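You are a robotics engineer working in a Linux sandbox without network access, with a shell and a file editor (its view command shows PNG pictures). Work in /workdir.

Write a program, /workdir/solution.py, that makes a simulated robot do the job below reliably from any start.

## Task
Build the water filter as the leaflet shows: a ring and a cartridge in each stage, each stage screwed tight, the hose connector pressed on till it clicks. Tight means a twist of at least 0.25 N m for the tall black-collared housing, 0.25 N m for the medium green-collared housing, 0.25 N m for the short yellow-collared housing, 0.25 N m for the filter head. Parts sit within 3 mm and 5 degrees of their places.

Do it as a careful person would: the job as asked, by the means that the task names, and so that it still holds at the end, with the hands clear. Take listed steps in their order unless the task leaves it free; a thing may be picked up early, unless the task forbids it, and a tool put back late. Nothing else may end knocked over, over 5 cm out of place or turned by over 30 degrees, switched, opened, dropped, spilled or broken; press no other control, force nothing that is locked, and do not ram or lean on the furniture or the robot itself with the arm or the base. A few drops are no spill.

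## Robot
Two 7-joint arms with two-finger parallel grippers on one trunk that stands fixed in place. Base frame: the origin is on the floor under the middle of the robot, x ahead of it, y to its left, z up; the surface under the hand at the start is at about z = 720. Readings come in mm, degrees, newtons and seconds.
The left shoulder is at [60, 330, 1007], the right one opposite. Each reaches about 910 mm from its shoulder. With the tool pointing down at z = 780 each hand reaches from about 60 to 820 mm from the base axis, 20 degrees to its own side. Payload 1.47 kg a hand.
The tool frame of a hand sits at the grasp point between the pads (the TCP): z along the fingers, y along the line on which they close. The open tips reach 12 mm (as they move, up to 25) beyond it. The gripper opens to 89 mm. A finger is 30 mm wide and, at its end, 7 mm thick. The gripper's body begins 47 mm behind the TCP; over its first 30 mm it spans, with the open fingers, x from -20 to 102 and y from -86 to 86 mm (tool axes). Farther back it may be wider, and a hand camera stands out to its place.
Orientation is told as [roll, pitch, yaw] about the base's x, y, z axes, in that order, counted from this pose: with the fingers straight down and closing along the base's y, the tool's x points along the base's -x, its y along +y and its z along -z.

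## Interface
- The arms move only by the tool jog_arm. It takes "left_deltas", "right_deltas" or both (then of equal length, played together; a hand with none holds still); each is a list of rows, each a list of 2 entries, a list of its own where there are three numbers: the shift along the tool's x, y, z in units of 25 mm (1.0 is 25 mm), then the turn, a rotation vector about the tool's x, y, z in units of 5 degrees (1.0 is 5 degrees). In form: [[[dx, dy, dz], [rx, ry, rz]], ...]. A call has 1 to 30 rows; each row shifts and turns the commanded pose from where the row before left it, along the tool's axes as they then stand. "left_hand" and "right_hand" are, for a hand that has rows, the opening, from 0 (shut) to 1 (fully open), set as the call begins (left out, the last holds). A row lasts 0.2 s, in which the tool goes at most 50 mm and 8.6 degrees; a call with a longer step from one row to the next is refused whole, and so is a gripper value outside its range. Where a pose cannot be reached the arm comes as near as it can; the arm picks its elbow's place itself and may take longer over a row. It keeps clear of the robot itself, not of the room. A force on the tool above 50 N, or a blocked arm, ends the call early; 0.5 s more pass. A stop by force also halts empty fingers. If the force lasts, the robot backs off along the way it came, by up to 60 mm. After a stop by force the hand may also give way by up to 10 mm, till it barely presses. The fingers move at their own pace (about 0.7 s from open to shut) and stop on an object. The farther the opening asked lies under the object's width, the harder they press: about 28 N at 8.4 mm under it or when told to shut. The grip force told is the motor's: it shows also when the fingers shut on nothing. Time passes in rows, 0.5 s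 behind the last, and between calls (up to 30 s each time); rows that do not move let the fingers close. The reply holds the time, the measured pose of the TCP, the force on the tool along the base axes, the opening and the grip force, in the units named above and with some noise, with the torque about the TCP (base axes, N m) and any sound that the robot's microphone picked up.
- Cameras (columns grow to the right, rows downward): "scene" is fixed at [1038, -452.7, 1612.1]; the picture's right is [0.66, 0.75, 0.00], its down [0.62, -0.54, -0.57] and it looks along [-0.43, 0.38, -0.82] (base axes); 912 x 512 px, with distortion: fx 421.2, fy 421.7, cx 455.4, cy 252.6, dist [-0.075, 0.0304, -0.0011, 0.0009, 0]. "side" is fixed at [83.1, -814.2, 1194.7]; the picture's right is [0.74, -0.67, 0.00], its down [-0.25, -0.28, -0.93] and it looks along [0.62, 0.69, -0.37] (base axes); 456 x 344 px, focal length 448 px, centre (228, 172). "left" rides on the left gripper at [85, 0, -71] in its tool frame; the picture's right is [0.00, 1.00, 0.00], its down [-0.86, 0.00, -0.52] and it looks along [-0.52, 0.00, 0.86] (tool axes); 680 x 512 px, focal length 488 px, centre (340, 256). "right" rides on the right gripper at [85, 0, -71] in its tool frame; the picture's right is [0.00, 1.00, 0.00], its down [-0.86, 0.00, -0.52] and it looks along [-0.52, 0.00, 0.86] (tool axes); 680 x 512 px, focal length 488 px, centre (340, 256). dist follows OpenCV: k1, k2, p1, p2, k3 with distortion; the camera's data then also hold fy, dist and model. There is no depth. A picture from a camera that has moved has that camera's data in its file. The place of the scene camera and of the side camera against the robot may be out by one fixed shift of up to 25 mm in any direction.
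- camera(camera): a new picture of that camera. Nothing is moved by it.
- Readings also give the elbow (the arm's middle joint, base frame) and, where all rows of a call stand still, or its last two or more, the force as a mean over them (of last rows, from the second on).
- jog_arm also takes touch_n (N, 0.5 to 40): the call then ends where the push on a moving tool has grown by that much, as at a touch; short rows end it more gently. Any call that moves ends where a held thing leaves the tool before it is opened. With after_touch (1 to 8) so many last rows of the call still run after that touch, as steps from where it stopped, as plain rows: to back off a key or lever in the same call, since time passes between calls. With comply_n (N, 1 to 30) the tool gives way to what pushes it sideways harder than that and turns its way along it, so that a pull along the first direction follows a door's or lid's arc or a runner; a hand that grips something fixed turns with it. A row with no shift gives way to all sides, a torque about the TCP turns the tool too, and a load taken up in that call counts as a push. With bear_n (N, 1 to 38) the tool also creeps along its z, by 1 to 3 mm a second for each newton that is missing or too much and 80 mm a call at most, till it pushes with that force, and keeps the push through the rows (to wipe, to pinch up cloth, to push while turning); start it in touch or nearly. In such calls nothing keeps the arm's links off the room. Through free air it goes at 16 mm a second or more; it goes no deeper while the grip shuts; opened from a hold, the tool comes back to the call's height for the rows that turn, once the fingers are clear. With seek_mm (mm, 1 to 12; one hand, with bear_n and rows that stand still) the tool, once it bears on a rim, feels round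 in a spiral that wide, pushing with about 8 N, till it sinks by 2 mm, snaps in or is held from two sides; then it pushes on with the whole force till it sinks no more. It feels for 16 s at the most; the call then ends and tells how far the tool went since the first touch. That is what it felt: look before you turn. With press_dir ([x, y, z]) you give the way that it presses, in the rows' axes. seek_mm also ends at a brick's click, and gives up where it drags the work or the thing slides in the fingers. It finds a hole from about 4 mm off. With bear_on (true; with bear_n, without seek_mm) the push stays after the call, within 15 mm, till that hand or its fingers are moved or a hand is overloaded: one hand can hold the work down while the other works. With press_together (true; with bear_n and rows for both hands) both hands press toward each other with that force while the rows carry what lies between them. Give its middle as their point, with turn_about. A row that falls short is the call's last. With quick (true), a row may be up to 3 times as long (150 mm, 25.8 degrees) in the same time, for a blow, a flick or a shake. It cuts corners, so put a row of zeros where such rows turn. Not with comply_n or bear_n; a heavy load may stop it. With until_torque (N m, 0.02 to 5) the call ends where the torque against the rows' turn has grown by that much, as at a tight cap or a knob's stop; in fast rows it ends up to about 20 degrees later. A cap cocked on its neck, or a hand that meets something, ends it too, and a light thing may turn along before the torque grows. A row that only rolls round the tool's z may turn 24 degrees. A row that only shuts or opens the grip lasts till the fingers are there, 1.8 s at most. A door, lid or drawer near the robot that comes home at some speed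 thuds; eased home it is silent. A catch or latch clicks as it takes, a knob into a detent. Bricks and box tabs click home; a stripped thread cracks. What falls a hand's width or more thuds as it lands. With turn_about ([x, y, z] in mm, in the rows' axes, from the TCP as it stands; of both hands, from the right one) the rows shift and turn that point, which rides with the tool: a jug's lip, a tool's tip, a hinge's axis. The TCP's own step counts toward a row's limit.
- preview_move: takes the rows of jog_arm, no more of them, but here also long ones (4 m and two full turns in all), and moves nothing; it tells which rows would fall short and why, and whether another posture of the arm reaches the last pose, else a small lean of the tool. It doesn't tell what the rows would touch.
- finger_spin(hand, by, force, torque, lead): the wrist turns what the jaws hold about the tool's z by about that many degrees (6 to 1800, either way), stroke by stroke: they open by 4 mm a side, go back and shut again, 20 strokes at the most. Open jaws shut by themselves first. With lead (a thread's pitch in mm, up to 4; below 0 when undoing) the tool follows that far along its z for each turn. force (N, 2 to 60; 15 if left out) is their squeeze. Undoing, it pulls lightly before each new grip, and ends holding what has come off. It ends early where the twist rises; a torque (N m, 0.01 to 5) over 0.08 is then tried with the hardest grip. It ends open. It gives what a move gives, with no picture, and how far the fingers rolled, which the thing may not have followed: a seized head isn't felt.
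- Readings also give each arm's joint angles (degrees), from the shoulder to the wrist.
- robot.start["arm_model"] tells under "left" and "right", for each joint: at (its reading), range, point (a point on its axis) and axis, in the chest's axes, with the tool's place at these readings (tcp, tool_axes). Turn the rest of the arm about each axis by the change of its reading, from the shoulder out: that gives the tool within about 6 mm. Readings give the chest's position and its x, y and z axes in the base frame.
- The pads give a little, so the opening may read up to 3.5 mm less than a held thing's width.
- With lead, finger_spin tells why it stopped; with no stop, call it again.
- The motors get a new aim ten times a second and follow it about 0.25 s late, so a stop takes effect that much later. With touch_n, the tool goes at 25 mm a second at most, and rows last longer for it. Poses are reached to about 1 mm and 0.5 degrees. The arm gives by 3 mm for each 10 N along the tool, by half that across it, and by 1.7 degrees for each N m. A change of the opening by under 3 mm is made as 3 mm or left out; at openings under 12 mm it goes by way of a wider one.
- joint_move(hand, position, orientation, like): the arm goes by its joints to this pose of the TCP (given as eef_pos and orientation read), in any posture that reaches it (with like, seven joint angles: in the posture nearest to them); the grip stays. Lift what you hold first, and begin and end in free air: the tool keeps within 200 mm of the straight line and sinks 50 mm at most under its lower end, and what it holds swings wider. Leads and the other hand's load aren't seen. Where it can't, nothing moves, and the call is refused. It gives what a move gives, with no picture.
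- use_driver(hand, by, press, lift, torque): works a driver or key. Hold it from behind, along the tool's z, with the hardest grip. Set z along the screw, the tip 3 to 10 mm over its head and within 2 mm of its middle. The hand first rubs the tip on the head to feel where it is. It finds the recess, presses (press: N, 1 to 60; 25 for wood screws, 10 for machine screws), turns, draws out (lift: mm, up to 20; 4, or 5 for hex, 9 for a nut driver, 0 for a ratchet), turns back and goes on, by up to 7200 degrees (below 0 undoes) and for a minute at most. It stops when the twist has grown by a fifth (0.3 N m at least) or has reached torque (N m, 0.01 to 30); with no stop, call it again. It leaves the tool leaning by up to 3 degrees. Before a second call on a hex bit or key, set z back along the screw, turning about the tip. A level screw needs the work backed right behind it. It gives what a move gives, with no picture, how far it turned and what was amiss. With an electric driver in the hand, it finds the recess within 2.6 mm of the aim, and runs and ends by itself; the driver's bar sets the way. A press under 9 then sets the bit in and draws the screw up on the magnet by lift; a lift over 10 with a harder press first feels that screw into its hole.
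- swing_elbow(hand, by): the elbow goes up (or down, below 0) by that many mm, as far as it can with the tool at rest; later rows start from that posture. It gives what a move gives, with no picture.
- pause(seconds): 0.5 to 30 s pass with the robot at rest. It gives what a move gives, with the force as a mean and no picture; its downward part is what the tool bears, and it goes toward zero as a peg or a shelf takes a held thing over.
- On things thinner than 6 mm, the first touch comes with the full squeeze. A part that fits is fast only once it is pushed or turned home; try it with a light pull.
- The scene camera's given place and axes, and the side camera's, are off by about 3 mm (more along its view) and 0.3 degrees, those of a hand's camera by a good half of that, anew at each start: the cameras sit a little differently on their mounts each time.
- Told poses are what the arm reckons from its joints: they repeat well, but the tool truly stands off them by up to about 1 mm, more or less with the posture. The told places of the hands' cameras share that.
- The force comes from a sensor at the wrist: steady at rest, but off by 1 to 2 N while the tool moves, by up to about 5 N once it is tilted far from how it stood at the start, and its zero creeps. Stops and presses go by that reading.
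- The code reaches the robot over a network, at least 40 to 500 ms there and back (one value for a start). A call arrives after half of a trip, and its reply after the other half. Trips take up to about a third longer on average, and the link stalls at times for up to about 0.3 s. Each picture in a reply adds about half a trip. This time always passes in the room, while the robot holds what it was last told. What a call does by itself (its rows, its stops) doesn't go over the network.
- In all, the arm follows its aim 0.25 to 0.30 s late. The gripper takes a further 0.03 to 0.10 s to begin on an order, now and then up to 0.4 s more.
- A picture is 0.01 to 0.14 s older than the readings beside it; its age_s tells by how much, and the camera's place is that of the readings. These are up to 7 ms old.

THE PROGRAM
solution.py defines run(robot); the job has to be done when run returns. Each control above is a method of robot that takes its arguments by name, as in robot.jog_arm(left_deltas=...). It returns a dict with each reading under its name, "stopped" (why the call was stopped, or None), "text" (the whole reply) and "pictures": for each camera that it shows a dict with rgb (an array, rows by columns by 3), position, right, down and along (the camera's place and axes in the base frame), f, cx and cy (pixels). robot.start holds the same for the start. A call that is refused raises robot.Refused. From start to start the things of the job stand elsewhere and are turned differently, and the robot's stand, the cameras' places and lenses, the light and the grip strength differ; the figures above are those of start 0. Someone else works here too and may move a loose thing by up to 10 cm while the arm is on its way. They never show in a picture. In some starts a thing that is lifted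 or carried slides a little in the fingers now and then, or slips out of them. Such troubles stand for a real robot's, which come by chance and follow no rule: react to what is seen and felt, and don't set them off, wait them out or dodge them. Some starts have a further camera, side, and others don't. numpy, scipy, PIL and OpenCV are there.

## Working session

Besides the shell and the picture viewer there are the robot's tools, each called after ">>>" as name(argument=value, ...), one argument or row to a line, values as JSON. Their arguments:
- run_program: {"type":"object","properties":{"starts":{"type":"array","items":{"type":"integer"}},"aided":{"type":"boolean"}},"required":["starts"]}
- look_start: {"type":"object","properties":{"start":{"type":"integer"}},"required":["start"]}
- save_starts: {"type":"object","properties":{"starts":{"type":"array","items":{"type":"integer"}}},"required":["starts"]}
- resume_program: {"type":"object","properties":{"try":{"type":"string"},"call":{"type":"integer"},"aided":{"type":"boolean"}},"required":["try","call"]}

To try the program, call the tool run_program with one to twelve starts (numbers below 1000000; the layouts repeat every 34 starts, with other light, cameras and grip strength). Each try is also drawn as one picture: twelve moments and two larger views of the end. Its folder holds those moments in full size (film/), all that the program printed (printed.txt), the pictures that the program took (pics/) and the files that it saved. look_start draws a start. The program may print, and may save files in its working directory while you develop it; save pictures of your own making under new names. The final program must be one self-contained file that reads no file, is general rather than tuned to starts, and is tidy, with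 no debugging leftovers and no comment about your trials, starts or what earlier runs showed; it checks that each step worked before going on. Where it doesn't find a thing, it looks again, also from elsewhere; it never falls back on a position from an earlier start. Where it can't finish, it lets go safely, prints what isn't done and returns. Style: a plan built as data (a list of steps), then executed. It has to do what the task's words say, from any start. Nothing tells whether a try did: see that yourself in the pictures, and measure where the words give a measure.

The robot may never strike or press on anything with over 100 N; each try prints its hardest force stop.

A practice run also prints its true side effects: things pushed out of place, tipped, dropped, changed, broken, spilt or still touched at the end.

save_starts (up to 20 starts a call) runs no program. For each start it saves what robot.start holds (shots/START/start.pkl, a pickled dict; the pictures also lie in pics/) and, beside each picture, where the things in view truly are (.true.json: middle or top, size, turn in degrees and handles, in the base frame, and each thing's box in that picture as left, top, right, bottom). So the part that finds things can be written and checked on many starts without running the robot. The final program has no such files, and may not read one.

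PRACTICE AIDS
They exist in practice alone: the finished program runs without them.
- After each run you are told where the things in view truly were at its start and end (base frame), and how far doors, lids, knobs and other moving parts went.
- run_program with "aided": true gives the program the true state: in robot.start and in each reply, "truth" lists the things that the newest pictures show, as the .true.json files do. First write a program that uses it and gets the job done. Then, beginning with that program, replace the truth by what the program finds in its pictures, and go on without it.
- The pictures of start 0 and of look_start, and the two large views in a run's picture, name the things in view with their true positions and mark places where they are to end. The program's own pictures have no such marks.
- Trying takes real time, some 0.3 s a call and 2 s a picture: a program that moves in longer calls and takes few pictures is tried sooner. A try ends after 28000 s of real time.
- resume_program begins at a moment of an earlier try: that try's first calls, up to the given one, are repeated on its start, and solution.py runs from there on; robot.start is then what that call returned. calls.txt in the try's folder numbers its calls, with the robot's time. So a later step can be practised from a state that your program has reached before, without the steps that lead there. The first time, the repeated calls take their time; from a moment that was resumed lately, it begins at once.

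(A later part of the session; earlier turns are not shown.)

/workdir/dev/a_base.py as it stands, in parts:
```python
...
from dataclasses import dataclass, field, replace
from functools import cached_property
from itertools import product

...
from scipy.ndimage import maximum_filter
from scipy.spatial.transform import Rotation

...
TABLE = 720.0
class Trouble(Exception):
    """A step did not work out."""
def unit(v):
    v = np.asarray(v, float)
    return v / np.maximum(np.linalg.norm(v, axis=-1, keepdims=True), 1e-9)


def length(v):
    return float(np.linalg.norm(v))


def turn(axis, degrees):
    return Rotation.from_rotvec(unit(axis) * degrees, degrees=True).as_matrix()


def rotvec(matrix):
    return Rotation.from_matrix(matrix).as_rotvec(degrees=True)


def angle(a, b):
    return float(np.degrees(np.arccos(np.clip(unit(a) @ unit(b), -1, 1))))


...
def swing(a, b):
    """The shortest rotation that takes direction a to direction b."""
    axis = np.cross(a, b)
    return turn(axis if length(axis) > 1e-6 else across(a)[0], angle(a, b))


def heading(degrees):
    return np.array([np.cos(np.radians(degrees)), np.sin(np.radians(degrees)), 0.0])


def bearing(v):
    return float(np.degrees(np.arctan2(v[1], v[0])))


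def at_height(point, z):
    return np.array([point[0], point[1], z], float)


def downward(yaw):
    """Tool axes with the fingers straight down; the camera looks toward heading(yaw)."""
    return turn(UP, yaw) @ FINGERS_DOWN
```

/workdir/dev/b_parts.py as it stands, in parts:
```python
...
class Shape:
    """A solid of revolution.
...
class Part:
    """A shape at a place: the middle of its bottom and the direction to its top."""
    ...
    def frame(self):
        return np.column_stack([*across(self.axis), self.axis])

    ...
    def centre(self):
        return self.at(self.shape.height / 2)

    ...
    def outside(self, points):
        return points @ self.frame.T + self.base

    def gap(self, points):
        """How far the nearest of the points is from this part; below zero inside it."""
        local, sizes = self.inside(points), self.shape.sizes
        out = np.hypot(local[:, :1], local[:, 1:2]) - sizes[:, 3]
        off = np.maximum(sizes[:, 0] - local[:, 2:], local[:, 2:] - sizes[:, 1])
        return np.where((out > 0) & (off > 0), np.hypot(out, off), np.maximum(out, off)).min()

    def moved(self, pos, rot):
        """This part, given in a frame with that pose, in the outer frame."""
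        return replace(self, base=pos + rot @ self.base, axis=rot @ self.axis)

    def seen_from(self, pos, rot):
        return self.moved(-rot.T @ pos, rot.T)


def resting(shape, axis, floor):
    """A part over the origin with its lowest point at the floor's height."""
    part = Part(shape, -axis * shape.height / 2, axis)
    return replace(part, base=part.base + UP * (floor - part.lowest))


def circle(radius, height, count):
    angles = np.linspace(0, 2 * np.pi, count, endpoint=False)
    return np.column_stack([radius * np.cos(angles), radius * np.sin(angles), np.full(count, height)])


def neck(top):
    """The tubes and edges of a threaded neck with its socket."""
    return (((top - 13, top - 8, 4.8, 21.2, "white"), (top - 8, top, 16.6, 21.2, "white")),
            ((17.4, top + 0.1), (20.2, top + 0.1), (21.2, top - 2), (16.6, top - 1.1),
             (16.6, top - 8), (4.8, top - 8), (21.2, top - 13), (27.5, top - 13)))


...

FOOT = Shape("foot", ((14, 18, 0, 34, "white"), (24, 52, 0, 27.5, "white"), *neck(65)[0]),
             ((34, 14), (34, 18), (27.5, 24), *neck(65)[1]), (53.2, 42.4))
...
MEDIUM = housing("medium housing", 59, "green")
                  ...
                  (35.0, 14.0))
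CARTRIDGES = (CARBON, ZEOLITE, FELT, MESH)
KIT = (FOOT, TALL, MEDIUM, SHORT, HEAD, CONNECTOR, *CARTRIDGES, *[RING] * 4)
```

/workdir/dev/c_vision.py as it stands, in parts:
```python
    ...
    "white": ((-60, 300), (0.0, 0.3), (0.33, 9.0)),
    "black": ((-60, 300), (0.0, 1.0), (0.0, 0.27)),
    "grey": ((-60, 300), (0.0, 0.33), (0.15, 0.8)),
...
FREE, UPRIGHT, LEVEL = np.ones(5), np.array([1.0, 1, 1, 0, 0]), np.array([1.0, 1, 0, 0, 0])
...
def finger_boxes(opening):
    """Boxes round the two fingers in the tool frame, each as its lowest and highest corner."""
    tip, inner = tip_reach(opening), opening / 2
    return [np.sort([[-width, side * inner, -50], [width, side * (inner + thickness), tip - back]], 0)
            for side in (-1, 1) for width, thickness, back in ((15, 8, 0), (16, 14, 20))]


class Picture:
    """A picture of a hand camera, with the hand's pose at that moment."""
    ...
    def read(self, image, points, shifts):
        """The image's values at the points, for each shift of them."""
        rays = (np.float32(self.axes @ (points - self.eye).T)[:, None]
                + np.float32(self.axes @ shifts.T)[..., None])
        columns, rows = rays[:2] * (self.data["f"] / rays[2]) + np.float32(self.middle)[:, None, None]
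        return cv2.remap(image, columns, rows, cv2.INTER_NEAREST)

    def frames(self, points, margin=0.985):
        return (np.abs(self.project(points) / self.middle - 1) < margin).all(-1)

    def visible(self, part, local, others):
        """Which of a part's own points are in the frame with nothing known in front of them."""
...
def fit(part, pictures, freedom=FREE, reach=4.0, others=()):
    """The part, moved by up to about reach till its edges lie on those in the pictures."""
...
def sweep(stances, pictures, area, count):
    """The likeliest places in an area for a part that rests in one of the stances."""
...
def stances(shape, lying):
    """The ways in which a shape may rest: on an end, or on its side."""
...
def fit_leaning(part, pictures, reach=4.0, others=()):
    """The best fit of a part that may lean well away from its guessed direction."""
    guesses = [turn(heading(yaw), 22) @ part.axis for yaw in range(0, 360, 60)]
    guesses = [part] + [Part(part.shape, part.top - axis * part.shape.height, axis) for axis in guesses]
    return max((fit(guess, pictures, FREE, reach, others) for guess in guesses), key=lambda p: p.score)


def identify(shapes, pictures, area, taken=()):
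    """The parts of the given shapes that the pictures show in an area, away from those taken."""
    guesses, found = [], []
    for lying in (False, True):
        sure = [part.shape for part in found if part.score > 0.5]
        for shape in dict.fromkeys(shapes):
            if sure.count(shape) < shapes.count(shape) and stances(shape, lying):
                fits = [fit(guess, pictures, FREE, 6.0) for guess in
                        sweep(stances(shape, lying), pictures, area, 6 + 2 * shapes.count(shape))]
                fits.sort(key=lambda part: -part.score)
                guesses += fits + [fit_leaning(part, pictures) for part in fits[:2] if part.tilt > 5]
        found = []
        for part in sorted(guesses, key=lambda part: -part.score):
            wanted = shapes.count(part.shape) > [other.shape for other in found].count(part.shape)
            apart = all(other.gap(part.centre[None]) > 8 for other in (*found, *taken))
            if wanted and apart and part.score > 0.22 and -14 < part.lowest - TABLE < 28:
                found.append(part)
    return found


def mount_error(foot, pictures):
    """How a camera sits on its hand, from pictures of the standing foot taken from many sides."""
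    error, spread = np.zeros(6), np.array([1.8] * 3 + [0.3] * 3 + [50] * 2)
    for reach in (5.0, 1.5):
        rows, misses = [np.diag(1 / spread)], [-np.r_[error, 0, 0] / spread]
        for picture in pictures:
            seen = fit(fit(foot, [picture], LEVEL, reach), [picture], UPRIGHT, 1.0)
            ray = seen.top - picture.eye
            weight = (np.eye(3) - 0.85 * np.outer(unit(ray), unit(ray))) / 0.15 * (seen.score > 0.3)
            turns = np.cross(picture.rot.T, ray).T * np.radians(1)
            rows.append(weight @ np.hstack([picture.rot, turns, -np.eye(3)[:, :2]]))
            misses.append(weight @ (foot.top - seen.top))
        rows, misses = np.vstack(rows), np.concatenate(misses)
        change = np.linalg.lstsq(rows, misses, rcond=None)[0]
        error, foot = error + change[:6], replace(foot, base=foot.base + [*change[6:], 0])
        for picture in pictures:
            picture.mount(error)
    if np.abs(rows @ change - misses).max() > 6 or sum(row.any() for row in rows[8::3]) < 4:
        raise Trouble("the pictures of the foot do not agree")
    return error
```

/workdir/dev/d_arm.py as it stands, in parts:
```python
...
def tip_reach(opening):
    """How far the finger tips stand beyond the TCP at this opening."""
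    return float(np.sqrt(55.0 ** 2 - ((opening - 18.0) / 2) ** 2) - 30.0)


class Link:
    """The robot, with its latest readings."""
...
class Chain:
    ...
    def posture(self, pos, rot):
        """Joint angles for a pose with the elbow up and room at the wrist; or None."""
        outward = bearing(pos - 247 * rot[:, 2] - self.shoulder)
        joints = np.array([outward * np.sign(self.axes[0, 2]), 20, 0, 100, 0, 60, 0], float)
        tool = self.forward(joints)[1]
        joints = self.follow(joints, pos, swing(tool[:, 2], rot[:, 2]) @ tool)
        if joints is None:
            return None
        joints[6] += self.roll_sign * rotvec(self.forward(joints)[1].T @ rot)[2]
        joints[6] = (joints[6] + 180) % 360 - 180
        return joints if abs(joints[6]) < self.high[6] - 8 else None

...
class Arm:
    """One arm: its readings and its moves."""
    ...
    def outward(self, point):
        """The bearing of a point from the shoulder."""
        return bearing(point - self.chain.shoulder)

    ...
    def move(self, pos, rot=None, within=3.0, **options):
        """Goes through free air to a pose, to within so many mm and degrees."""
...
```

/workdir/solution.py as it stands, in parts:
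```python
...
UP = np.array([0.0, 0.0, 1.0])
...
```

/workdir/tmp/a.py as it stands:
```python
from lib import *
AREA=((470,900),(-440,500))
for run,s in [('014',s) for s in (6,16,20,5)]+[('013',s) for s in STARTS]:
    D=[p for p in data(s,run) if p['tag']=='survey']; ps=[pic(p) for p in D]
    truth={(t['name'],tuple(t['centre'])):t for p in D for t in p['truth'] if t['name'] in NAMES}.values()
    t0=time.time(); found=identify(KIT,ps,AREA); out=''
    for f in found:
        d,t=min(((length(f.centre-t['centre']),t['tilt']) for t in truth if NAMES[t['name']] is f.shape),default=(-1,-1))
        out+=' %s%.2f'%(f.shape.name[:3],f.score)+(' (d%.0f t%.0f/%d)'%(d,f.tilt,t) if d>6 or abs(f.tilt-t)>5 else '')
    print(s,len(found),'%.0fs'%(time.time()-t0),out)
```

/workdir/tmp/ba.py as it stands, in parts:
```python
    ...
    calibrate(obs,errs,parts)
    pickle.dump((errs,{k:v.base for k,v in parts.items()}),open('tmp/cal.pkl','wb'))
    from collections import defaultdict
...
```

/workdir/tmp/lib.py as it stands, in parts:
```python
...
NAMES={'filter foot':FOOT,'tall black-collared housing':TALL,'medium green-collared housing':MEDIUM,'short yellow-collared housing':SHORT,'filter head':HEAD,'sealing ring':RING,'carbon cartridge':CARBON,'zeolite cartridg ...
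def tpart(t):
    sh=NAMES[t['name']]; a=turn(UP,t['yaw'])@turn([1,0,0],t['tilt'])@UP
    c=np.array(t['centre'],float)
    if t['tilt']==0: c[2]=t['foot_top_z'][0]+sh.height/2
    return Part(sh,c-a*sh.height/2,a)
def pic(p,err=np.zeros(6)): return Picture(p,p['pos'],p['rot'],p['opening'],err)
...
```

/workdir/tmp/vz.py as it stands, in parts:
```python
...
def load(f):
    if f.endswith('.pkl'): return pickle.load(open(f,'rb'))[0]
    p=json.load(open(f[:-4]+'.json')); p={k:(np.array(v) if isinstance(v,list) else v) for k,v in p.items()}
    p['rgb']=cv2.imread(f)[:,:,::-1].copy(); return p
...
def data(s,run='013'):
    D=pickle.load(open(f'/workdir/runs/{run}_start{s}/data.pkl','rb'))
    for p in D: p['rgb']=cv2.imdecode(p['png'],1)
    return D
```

```bash
cd /workdir; python3 - <<'E'
s=open('dev/b_parts.py').read()
s=s.replace('''FOOT = Shape("foot", ((14, 18, 0, 34, "white"), (24, 52, 0, 27.5, "white"), *neck(65)[0]),''','''FOOT = Shape("foot", ((13, 14, 36, 64, "plate"), (14, 18, 0, 34, "white"),
                      (24, 52, 0, 27.5, "white"), *neck(65)[0]),''')
open('dev/b_parts.py','w').write(s)
s=open('dev/c_vision.py').read()
s=s.replace('''    "black": (''','''    "plate": ((-60, 300), (0.0, 0.2), (0.33, 9.0)),
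    "black": (''')
a=s.index('def identify'); b=s.index('def mount_error')
s=s[:a]+'''def assign(shapes, guesses):
    """The best choice among the guesses of one part for each shape, each at its own place."""
    places = []
    for part in sorted(guesses, key=lambda part: -part.score):
        place = next((place for place in places if length(part.centre - place[0].centre) < 24), None)
        if place is None:
            places.append([part])
        else:
            place.append(part)
    options = [[next((part for part in place if part.shape is shape), None) for place in places]
               for shape in shapes]
    scores = [[part.score if part else 0 for part in row] for row in options]
    return [options[i][j] for i, j in zip(*linear_sum_assignment(scores, maximize=True)) if options[i][j]]


def identify(shapes, pictures, area, taken=()):
    """The parts of the given shapes that the pictures show in an area, away from those taken."""
    guesses, found = [], []
    for lying in (False, True):
        sure = [part.shape for part in found if part.score > 0.5]
        for shape in dict.fromkeys(shapes):
            if sure.count(shape) < shapes.count(shape) and stances(shape, lying):
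                fits = [fit(guess, pictures, FREE, 6.0) for guess in
                        sweep(stances(shape, lying), pictures, area, 6 + 2 * shapes.count(shape))]
                fits.sort(key=lambda part: -part.score)
                guesses += fits + [fit_leaning(part, pictures) for part in fits[:2] if part.tilt > 5]
        found = assign(shapes, [part for part in guesses
                                if part.score > 0.22 and -14 < part.lowest - TABLE < 28
                                and all(other.gap(part.centre[None]) > 6 for other in taken)])
    return found


'''+s[b:]
open('dev/c_vision.py','w').write(s)
s=open('dev/a_base.py').read()
s=s.replace("from scipy.spatial","from scipy.optimize import linear_sum_assignment\nfrom scipy.spatial").replace("import cached_property","import cached_property, lru_cache").replace("import product","import islice, product")
open('dev/a_base.py','w').write(s)
E
python3 tmp/a.py | cut -c1-200 | grep -E "^(17|20|2) "
cat > tmp/b.py <<'E'
from lib import *
# calibration check and survey coverage
errs,bases=pickle.load(open('tmp/cal.pkl','rb'))
for s in (6,16,20,5):
    D=[p for p in data(s,'014') if p['tag'].startswith('cal') and p['side']=='left']; ps=[pic(p) for p in D]
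    T=tpart([t for t in D[0]['truth'] if t['name']==D[0]['tag'][4:]][0])
    print(mount_error(T,ps),errs['014',s,'left'])
    for p in ps[:2]: print('   ',fit(T,[p]).top-T.top)
def fake(pos,yaw):
    rot=downward(yaw); d=dict(f=488.5,cx=340,cy=256,right=rot@[0,1,0],down=rot@[-.855,0,-.518],along=rot@[-.518,0,.855])
    return Picture(d,np.array(pos,float),rot,89,np.zeros(6))
def cover(views):
    ps=[]
    for sh,x,y,z,off in views: ps.append(fake((x,y,z),bearing(np.array([x-60,y-sh]))+off))
    for x in range(900,280,-50):
        row=''
        for y in range(560,-520,-40):
            P=Part(MEDIUM,np.array([x,y,724.])); n=sum(p.visible(replace(P),np.array([[0,0,59.]]),()).all() and p.frames(P.outside(MEDIUM.hull)).all() for p in ps); row+=' %d'%n if n else ' .'
        print(x,row)
cover([(330,540,y,1070,20) for y in (400,250,100)]+[(-330,540,y,1070,-20) for y in (-340,-190,-40)])
E
python3 tmp/b.py
```

```text
20 14 19s  foo0.69 tal0.63 med0.88 sho0.90 hea0.71 con0.32 (d7 t96/98) car0.79 zeo0.73 fel0.65 mes0.62 rin0.91 rin0.83 rin0.68 rin0.89 (d6 t1/0)
2 14 5s  foo0.56 tal0.67 med0.64 sho0.92 hea0.56 con0.48 car0.58 zeo0.68 fel0.69 mes0.68 rin0.64 rin0.72 rin0.73 rin0.72
17 14 12s  foo0.76 tal0.63 med0.85 sho0.75 hea0.78 con0.31 car0.91 zeo0.84 fel0.80 mes0.65 rin0.86 rin0.81 rin0.64 rin0.71
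[ 0.4  -0.3  -1.49  0.09  0.1   0.01] [ 0.71  0.1  -0.83  0.13 -0.05  0.14]
    [ 0.1  -0.15  0.04]
    [ 0.01 -0.42  0.62]
[ 0.46 -0.37  0.82 -0.06  0.14  0.02] [ 0.38 -0.84  0.54 -0.13  0.16 -0.15]
    [0.27 0.08 0.  ]
    [ 0.35 -0.09  0.59]
[-0.31 -1.19 -1.69  0.04  0.15  0.05] [ 1.33  0.29 -2.25  0.29 -0.23  0.49]
    [ 1.05 -0.04 -0.37]
    [ 1.   -0.26  0.33]
[-1.12  1.58 -0.04 -0.1   0.11 -0.07] [-0.54  1.36 -0.53 -0.16  0.01 -0.1 ]
    [0.12 0.98 0.09]
    [0.22 1.12 0.23]
900  1 2 2 2 2 1 1 2 3 3 3 2 2 2 2 3 3 3 3 1 1 3 2 2 2 1 1
850  1 1 2 2 2 3 1 2 2 3 3 3 3 2 3 3 3 3 3 2 1 3 2 2 2 1 1
800  1 1 2 2 2 3 3 2 3 3 3 3 3 3 2 3 3 2 3 2 4 3 2 2 1 1 1
750  2 1 2 2 2 3 4 4 3 2 3 3 4 4 3 3 3 2 3 4 3 2 2 2 1 2 2
700  2 2 2 2 2 2 3 4 4 3 3 3 3 4 3 3 3 3 4 4 3 2 2 2 2 2 2
650  1 2 2 2 2 2 3 3 4 3 3 3 3 4 3 3 3 3 4 3 3 2 2 2 2 2 1
600  1 2 2 2 2 2 3 3 3 3 3 3 3 3 3 3 3 3 3 3 3 2 2 2 2 1 1
550  1 1 2 2 2 2 2 2 2 3 3 3 3 2 3 3 3 3 2 2 3 2 2 2 2 1 1
500  1 1 1 2 1 1 1 . . . 1 1 1 1 . 1 1 . . . . . . 1 1 1 1
450  1 1 . . . . . . . . . . . . . . . . . . . . . . . . .
400  . . . . . . . . . . . . . . . . . . . . . . . . . . .
350  . . . . . . . . . . . . . . . . . . . . . . . . . . .
300  . . . . . . . . . . . . . . . . . . . . . . . . . . .
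```

```bash
cd /workdir; cat > dev/e_room.py <<'E'
# ------------------------------------------------------- room and planning

FOOT_BULK = Shape("foot", ((0, 14, 0, 96), (14, 48, 0, 64), (48, 52, 0, 27.5), (52, 65, 0, 21.2)))
RAILS = Shape("rails", ((-8, 0, 0, 42),))
RING_OFFSET = 22.2
BOARD_TOP, RIM_TOP = TABLE + 10, TABLE + 17.5
BACKDROP = np.radians(36)


def bulk(part):
    """The part with all that sticks out of it."""
    return replace(part, shape=FOOT_BULK) if part.shape is FOOT else part


def box_points(low, high, spacing):
    counts = np.ceil(np.subtract(high, low) / spacing).astype(int) + 1
    indices = np.indices(counts).reshape(3, -1).T
    indices = indices[((indices == 0) | (indices == counts - 1)).any(1)]
    return low + indices / (counts - 1) * np.subtract(high, low)


@lru_cache
def hand_points(opening):
    """Points on the fingers, and points on the rest of the hand, in the tool frame."""
    span = max(opening / 2 + 42, 62)
    fingers = [box_points(low, high, 8) for low, high in finger_boxes(opening)]
    rest = [box_points([-20, -span, -110], [20, span, -47], 14),
            box_points([20, -55, -110], [102, 55, -47], 14),
            box_points([-48, -60, -290], [48, 60, -110], 24)]
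    for side in (-1, 1):
        corners = [[-18, side * (opening / 2 + 8), -47], [18, side * (opening / 2 + 30), -20]]
        rest.append(box_points(*np.sort(corners, 0), 12))
    return np.vstack(fingers), np.vstack(rest)


@dataclass(frozen=True, eq=False)
class Grasp:
    """A pose of the tool, the width of what it holds there, and how wide it opens for that."""

    pos: np.ndarray
    rot: np.ndarray
    width: float
    opening: float
    from_above: bool = False
    cost: float = 0.0


class Room:
    """What stands on the table, and where that leaves room for the hands.

    The strip in front of the parts is bare. Beside and behind them unknown things may stand.
    """

    def __init__(self, parts):
        self.loose, self.stack = list(parts), []
        self.rails = [Part(RAILS, part.base) for part in parts if part.shape is RING]
        centres = np.array([part.centre for part in parts])
        self.front = centres[:, 0].min() - 55
        self.sides = centres[:, 1].min() - 90, centres[:, 1].max() + 90
        self.back = max(self.depth(part) for part in parts)

    @staticmethod
    def depth(part):
        """Where the foot of a board would be that leans back and just touches the part."""
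        x, _, z = part.outside(bulk(part).shape.hull).T
        return (x - (z - TABLE) * np.tan(BACKDROP)).max()

    def update(self, old, new):
        self.loose = [part for part in self.loose if part is not old] + ([new] if new else [])
        self.back = max(self.back, self.depth(new)) if new else self.back

    def gap(self, points, skip=None):
        """How far the points stay from the known things."""
        low, high = points.min(0) - 130, points.max(0) + 130
        return min([bulk(part).gap(points) for part in self.loose + self.stack + self.rails
                    if part is not skip and (low < part.base).all() and (part.base < high).all()] + [50.0])

    def margin(self, points):
        """How far the points stay from where unknown things may stand."""
        x, y, z = points.T
        beyond = np.max([x - self.back, self.sides[0] - y, y - self.sides[1]], axis=0)
        return np.maximum((z - TABLE) * np.sin(BACKDROP) - beyond * np.cos(BACKDROP), z - TABLE - 220).min()

    def headroom(self, points, top=RIM_TOP):
        """How far the points stay above the table, and above the board and the tray."""
        return (points[:, 2] - np.where(points[:, 0] < self.front, TABLE, top)).min()

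    def risk(self, pos, rot, opening, part):
        """A cost for having the open hand round a part in this pose; infinite if it would hit."""
        fingers, rest = (points @ rot.T + pos for points in hand_points(round(opening)))
        floor, height = fingers[:, 2].min() - part.lowest, self.headroom(rest)
        if floor < (-1 if part.shape is RING else 2) or height < 6:
            return np.inf
        near = 50.0 if part.shape is RING else self.gap(fingers, part)
        wide = min(self.gap(rest, part), bulk(part).gap(rest))
        margin = self.margin(np.vstack([fingers, rest]))
        if near < 1.0 or wide < 4 or margin < -25:
            return np.inf
        lacks = (6 - near, 15 - wide, 15 - height, 2 - margin,
                 -self.headroom(fingers), -self.headroom(fingers, BOARD_TOP))
        return float(np.maximum(lacks, 0) @ (0.3, 0.1, 0.1, 0.25, 0.08, 0.25))

    def spots(self, arm, near):
        """Bare places in front, the nearest to a point first."""
        xs = np.arange(self.front - 45, max(self.front - 130, 360), -35)
        ys = np.arange(self.sides[0] + 70, self.sides[1] - 70, 30)
        spots = [np.array([x, y, TABLE]) for x, y in product(xs, ys)]
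        spots = [spot for spot in spots if self.gap(circle(30, 8, 12) + spot) > 25
                 and 330 < length(at_height(arm.chain.shoulder, TABLE) - spot) < 600]
        return sorted(spots, key=lambda spot: length(spot - near))


def strain(arm, pos, rot):
    """A cost for the arm's posture at a pose; infinite if that is out of reach."""
    joints = arm.chain.posture(pos + 12 * heading(arm.outward(pos)), rot)
    if joints is None or abs(joints[6]) > 160:
        return np.inf
    return abs(joints[4]) / 150 + max(abs(joints[5] - 70) - 35, 0) / 40 + abs(joints[6] - 120) / 400


def top_grasps(part):
    """Grasps along the part's axis. A ring is taken by its wall."""
    height, width = part.shape.hold
    axis = part.axis if part.tilt > 8 else UP
    for yaw, side, slack in product(range(0, 360, 10), (1, -1), (16, 9)):
        rot = swing(UP, axis) @ downward(yaw)
        pos = part.at(height) + axis * tip_reach(width)
        if part.shape is RING and slack < 10:
            yield Grasp(pos + side * (RING_OFFSET + 0.6) * rot[:, 1], rot, width, width + slack, True)
        elif part.shape is not RING and side > 0:
            yield Grasp(pos, rot, width, width + slack, True, (16 - slack) / 14)


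def side_grasps(part, rot):
    """Grasps with the given tool axes that close across the part, or on its two ends."""
    shape = part.shape
    if abs(rot[:, 1] @ part.axis) > 0.9:
        for x, depth in product((0, -8, 8), (3, 7)):
            pos = part.centre - rot @ [x, 0, tip_reach(shape.height) - depth]
            yield Grasp(pos, rot, shape.height, shape.height + 11, cost=1.5 - depth / 14)
        return
    heights = np.arange(0.5, shape.height)
    radii = np.array([max((r for low, high, _, r in shape.sizes if low < z < high), default=0) for z in heights])
    for radius in {round(r) for r in radii if 10 < r < 30}:
        zone = heights[np.abs(radii - radius) < 1.1]
        width = 2 * radii[np.abs(radii - radius) < 1.1].max()
        closed = hand_points(round(width + 2))[0]
        for height, x, depth in product(np.percentile(zone, (20, 50, 80)), (0, -9, 9), (3.5, 8)):
            pos = part.at(height) - rot @ [x, 0, tip_reach(width) - depth]
            line = (part.at(zone[:, None]) - pos) @ rot
            touching = zone[(np.abs(line[:, 0]) < 14) & (line[:, 2] < tip_reach(width) - 2)]
            if len(touching) >= 6 and bulk(part).gap(closed @ rot.T + pos) > 0:
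                lever = abs(touching.mean() - 0.5 * shape.height) * np.sin(np.radians(part.tilt))
                cost = max(16 - len(touching), 0) / 8 + (8 - depth) / 10 + lever / 30
                yield Grasp(pos, rot, width, width + 12, cost=cost)


def side_axes(part):
    """Tool axes from which the part might be taken other than along its axis."""
    approaches = [-UP] + [turn(heading(yaw), lean) @ -UP
                          for lean, yaw in product((10, 20, 30, 40, 55), range(0, 360, 15))]
    if 45 < part.tilt < 135:
        approaches += [turn(np.cross(UP, part.axis), -lean) @ -part.axis for lean in (30, 35, 40, 50, 55, 60, 90)]
    for z in approaches:
        if 8 < angle(z, part.axis) < 172:
            pairs = [(unit(np.cross(part.axis, z)), z)]
            if part.shape.height < 52 and abs(z @ part.axis) < 0.1:
                pairs.append((part.axis, unit(z - (z @ part.axis) * part.axis)))
            for (y, along), sign in product(pairs, (1, -1)):
                yield np.column_stack([np.cross(sign * y, along), sign * y, along])


def turned(part, grasp, axis):
    """The held part and the tool's pose when the part rests at the origin with that axis."""
    held, rot = part.seen_from(grasp.pos, grasp.rot), swing(part.axis, axis) @ grasp.rot
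    goal = resting(part.shape, axis, TABLE)
    goal = replace(goal, base=at_height(goal.base, TABLE)) if part.shape is FOOT else goal
    return goal, goal.base - rot @ held.base, rot


def landing_risk(part, grasp, axis):
    """A cost for how near the hand comes to the table when it sets the part down with that axis."""
    _, pos, rot = turned(part, grasp, axis)
    fingers, rest = ((points @ rot[2]).min() + pos[2] - TABLE for points in hand_points(round(grasp.opening)))
    if fingers < 1.5 or rest < 8 or angle(rot[:, 2], -UP) > 62:
        return np.inf
    return max(18 - rest, 0) / 8


def best_top_grasp(room, arm, part):
    options = [replace(grasp, cost=grasp.cost + room.risk(grasp.pos, grasp.rot, grasp.opening, part))
               for grasp in top_grasps(part)]
    best = None
    for grasp in sorted(options, key=lambda grasp: grasp.cost):
        if grasp.cost < (best.cost if best else np.inf):
            cost = (grasp.cost + strain(arm, grasp.pos - 40 * grasp.rot[:, 2], grasp.rot)
                    + length(rotvec(arm.rot.T @ grasp.rot)) / 200)
            if cost < (best.cost if best else np.inf):
                best = replace(grasp, cost=cost)
    return best


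def best_side_grasp(room, arm, part, goal_axis):
    """The best grasp after which the part can be set down with goal_axis(tool axes) as its axis."""
    best, limit = None, 12.0
    options = [(angle(rot[:, 2], -UP) / 25 + length(rotvec(arm.rot.T @ rot)) / 300, rot) for rot in side_axes(part)]
    for cost, rot in sorted(options, key=lambda option: option[0]):
        landing = swing(part.axis, goal_axis(rot)) @ rot[:, 2]
        if cost > limit or angle(landing, -UP) > 62:
            continue
        cost += strain(arm, part.centre - 25 * rot[:, 2], rot)
        for grasp in side_grasps(part, rot) if cost < limit else ():
            total = cost + grasp.cost + landing_risk(part, grasp, goal_axis(rot))
            if total < limit:
                total += room.risk(grasp.pos, rot, grasp.opening, part)
            if total < limit:
                best, limit = replace(grasp, cost=total), total
    return best


def landings(room, arm, part, grasp, axis, spots):
    """Ways to set the grasped part down, best first: the part there, and the tool's pose."""
    goal, pos, rot = turned(part, grasp, axis)
    options = []
    for (rank, spot), yaw in product(enumerate(spots), range(-180, 180, 20)):
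        spin, shift = turn(UP, yaw), at_height(spot, 0)
        placed, pose = goal.moved(shift, spin), (shift + spin @ pos, spin @ rot)
        cost = rank / 8 + abs(yaw) / 300 + room.risk(*pose, grasp.opening, placed)
        if cost < np.inf:
            options.append((cost + strain(arm, *pose), placed, *pose))
    return [option[1:] for option in sorted(options, key=lambda option: option[0]) if option[0] < np.inf]


def choose_grasp(room, arm, part):
    """A grasp of the part, and the axis with which to set it down if that grasp won't do for fitting it."""
    if part.tilt < 40 and (grasp := best_top_grasp(room, arm, part)):
        return grasp, UP
    if part.shape is not RING:
        if part.tilt < 135 and (grasp := best_side_grasp(room, arm, part, lambda rot: UP)):
            if part.tilt < 45 or grasp.cost < 5.5 or part.centre[0] < room.front:
                return grasp, UP

        def level(rot):
            return unit(at_height(part.axis if part.tilt < 135 else -rot[:, 2], 0))

        if part.tilt > 45 and (grasp := best_side_grasp(room, arm, part, level)):
            return grasp, level(grasp.rot)
    raise Trouble(f"there is no way to take hold of the {part.shape.name}")


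E
python3 - <<'E'
s=open('/workdir/dev/d_arm.py').read()
s=s.replace('''        outward = bearing(pos - 247 * rot[:, 2] - self.shoulder)
        joints = np.array([outward * np.sign(self.axes[0, 2]), 20, 0, 100, 0, 60, 0], float)
''','''        wrist = pos - 247 * rot[:, 2] - self.shoulder
        if length(wrist) > 760:
            return None
        joints = np.array([bearing(wrist) * np.sign(self.axes[0, 2]), 20, 0, 100, 0, 60, 0], float)
''')
open('/workdir/dev/d_arm.py','w').write(s)
E
sed -i 's/\[a-d\]_/[a-e]_/' tmp/lib.py
cat > tmp/a.py <<'E'
from lib import *
class FR:
    Refused=Exception
def world(s):
    S=pickle.load(open(f'shots/{s}/start.pkl','rb')); r=FR(); r.start=S; link=Link(r)
    T={}
    for f in glob.glob(f'shots/{s}/pics/*.true.json'):
        j=json.load(open(f)); j=j if isinstance(j,list) else j['things']
        for t in j:
            if t['name'] in NAMES: T[t['name'],tuple(t['centre'])]=t
    return Arm(link,'left'),Arm(link,'right'),Room([tpart(t) for t in T.values()])
if __name__=='__main__':
  for s in map(int,sys.argv[1:]):
    L,R,room=world(s); print(s,len(room.loose),'front %.0f back %.0f'%(room.front,room.back),room.sides)
    for p in room.loose:
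        a=L if p.shape in (FOOT,TALL,MEDIUM,SHORT,HEAD) else R; t0=time.time()
        try:
            g,ax=choose_grasp(room,a,p); t1=time.time()
            if g.from_above and g.cost<2: continue
            l=p.seen_from(g.pos,g.rot)
            print('  ',p.shape.name[:8],p.centre.round(),'tilt %.0f'%p.tilt,'top' if g.from_above else 'side','cost %.1f lean %.0f w %.0f'%(g.cost,angle(g.rot[:,2],-UP),g.width),'camz %.1f'%g.rot[2,0],'held',l.centre.round(),l.axis,'->',ax,'t %.1f'%(t1-t0))
        except Trouble as e: print('  ',p.centre,p.tilt,e)
E
cp tmp/a.py tmp/w.py; python3 tmp/w.py 0 2 5 13 17 18 20 2>&1 | tail -60
```

```text
0 14 front 505 back 806 (np.float64(-432.0), np.float64(386.0))
   tall hou [705. 273. 751.] tilt 91 side cost 2.0 lean 30 w 55 camz -0.5 held [ 1.  0. 18.] [ 0.87 -0.   -0.48] -> [0. 0. 1.] t 0.2
   connecto [ 794. -342.  734.] tilt 90 side cost 2.9 lean 10 w 27 camz -0.2 held [-13.   0.  24.] [-0.98  0.    0.17] -> [0.67 0.74 0.  ] t 1.6
2 14 front 495 back 753 (np.float64(-418.0), np.float64(366.0))
   mesh car [ 708. -328.  735.] tilt 26 side cost 1.6 lean 0 w 32 camz 0.0 held [-2.  0. 22.] [ 0.44  0.   -0.9 ] -> [0. 0. 1.] t 0.9
   connecto [ 719. -196.  743.] tilt 90 side cost 1.6 lean 0 w 46 camz -0.0 held [ 8.  0. 16.] [ 0. -1. -0.] -> [ 0.99 -0.14  0.  ] t 0.8
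5 14 front 505 back 752 (np.float64(-270.0), np.float64(529.0))
   carbon c [700.  25. 753.] tilt 0 side cost 0.7 lean 10 w 32 camz -0.2 held [ 0.  0. 17.] [-0.17  0.   -0.98] -> [0. 0. 1.] t 0.8
   mesh car [ 732. -180.  735.] tilt 26 side cost 2.0 lean 10 w 32 camz 0.2 held [-7. -0. 22.] [-0.29 -0.   -0.96] -> [0. 0. 1.] t 0.7
   tall hou [692. 439. 751.] tilt 90 side cost 2.9 lean 50 w 55 camz 0.8 held [-3.  0. 21.] [-0.64 -0.   -0.77] -> [0. 0. 1.] t 0.4
   connecto [ 732. -122.  743.] tilt 90 side cost 2.0 lean 10 w 27 camz 0.2 held [ 9. -0. 20.] [0.99 0.   0.17] -> [0.9  0.44 0.  ] t 1.2
13 14 front 552 back 792 (np.float64(-315.0), np.float64(490.0))
   carbon c [747. -20. 753.] tilt 0 side cost 0.7 lean 10 w 32 camz -0.2 held [ 0.  0. 17.] [-0.17  0.   -0.98] -> [0. 0. 1.] t 0.2
   tall hou [751. 400. 751.] tilt 90 side cost 0.8 lean 0 w 55 camz 0.0 held [ 0.  0. 14.] [-1. -0. -0.] -> [0.68 0.73 0.  ] t 0.3
   connecto [ 750. -123.  743.] tilt 90 side cost 2.1 lean 10 w 27 camz 0.2 held [-16.  -0.  20.] [-0.99 -0.   -0.16] -> [-0.16  0.99  0.  ] t 1.4
17 14 front 505 back 790 (np.float64(-320.0), np.float64(462.0))
   mesh car [ 744. -230.  735.] tilt 24 top cost 2.4 lean 24 w 32 camz 0.4 held [-0.  0. 24.] [-0.  0. -1.] -> [0. 0. 1.] t 0.1
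   tall hou [674. 366. 752.] tilt 90 side cost 5.2 lean 50 w 55 camz 0.8 held [-3.  0. 21.] [-0.64  0.   -0.77] -> [0. 0. 1.] t 0.5
   connecto [ 773. -200.  734.] tilt 92 side cost 3.9 lean 10 w 25 camz -0.0 held [-3.  0. 21.] [1.   0.   0.03] -> [-0.54 -0.84  0.  ] t 2.2
18 14 front 597 back 887 (np.float64(-318.0), np.float64(423.0))
   carbon c [800. -75. 753.] tilt 0 side cost 1.1 lean 20 w 32 camz -0.3 held [ 9.  0. 17.] [-0.34  0.   -0.94] -> [0. 0. 1.] t 0.3
   zeolite  [730. -75. 749.] tilt 0 side cost 0.7 lean 10 w 32 camz -0.2 held [ 9.  0. 17.] [-0.17  0.   -0.98] -> [0. 0. 1.] t 0.8
   mesh car [ 808. -150.  739.] tilt 0 side cost 1.9 lean 20 w 32 camz -0.3 held [11.  0. 22.] [-0.34  0.   -0.94] -> [0. 0. 1.] t 0.5
   tall hou [774. 311. 758.] tilt 0 side cost 0.6 lean 10 w 55 camz -0.2 held [-1.  0.  7.] [-0.17  0.   -0.98] -> [0. 0. 1.] t 0.7
   medium h [771. 219. 754.] tilt 0 side cost 0.6 lean 10 w 55 camz -0.2 held [ 1.  0. 21.] [-0.17  0.   -0.98] -> [0. 0. 1.] t 0.8
   connecto [ 871. -225.  734.] tilt 90 side cost 4.8 lean 40 w 46 camz 0.6 held [-8.  0. 20.] [0. 1. 0.] -> [-0.48 -0.87  0.  ] t 1.1
20 14 front 497 back 808 (np.float64(-373.0), np.float64(388.0))
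   tall hou [711. 274. 751.] tilt 90 side cost 0.3 lean 0 w 55 camz 0.0 held [ 0.  0. 14.] [-1.  0. -0.] -> [ 0.28 -0.96  0.  ] t 0.4
   connecto [ 797. -245.  733.] tilt 98 side cost 5.5 lean 10 w 27 camz 0.0 held [-4. -0. 23.] [-0.99 -0.    0.14] -> [-0.26  0.97  0.  ] t 1.8
```

```bash
cd /workdir; python3 - <<'E'
s=open('/workdir/dev/e_room.py').read()
s=s.replace('''    return max(18 - rest, 0) / 8
''','''    return max(18 - rest, 0) / 8 + (part.shape in CARTRIDGES and fingers < SOCKET + 2)
''')
s=s.replace("RING_OFFSET = 22.2\n","RING_OFFSET = 22.2\n")
open('/workdir/dev/e_room.py','w').write(s)
s=open('/workdir/dev/b_parts.py').read()
s=s.replace('''CARTRIDGES = (''','''# How far below the top of a neck lie its shoulder, its socket's floor, and a collar put on or screwed home.
SHOULDER, SOCKET, THREAD_START, THREAD_END = 13.0, 8.0, 4.0, 10.0
PITCH = 2.0
CARTRIDGES = (''')
open('/workdir/dev/b_parts.py','w').write(s)
E
cat > dev/f_hands.py <<'E'
# ------------------------------------------------- looking, taking, leaving

WHOLE_TABLE = ((250, 960), (-560, 600))


class Worker:
    """Finds the parts, takes them up and sets them down, with one arm at a time."""

    def __init__(self, robot):
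        self.link = Link(robot)
        self.left, self.right = self.arms = Arm(self.link, "left"), Arm(self.link, "right")
        self.arm = self.left
        self.room = None
        self.held = self.grasp = None

    # ---- moving about

    def rest_pose(self, arm):
        pos = np.array([360.0, 400.0 * arm.sign, 1020.0])
        return pos, downward(arm.outward(pos) + 40 * arm.sign)

    def use(self, arm):
        """Goes on with this arm, after taking the other one out of its way."""
        if arm is not self.arm:
            self.travel(*self.rest_pose(self.arm))
            self.arm = arm

    def travel(self, pos, rot, within=3.0):
        """Goes to a pose, over whatever stands on the way."""
        arm, room = self.arm, self.room
        points = np.vstack(hand_points(round(arm.opening)))[::2]
        if self.held:
            points = np.vstack([points, self.held.outside(bulk(self.held).shape.hull)])
        height = 0.0
        for place, axes in arm.line(pos, rot, 20.0, 10.0) if room else ():
            for height in np.arange(max(height, place[2]) if height else place[2], 1150, 8):
                cloud = points @ axes.T + at_height(place, height)
                if room.gap(cloud) > 7 and room.headroom(cloud) > 7 and room.margin(cloud) > 0:
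                    break
            height = height if height > place[2] else 0.0
        arm.move(pos, rot, within)

E
```

```text
(no output)
```

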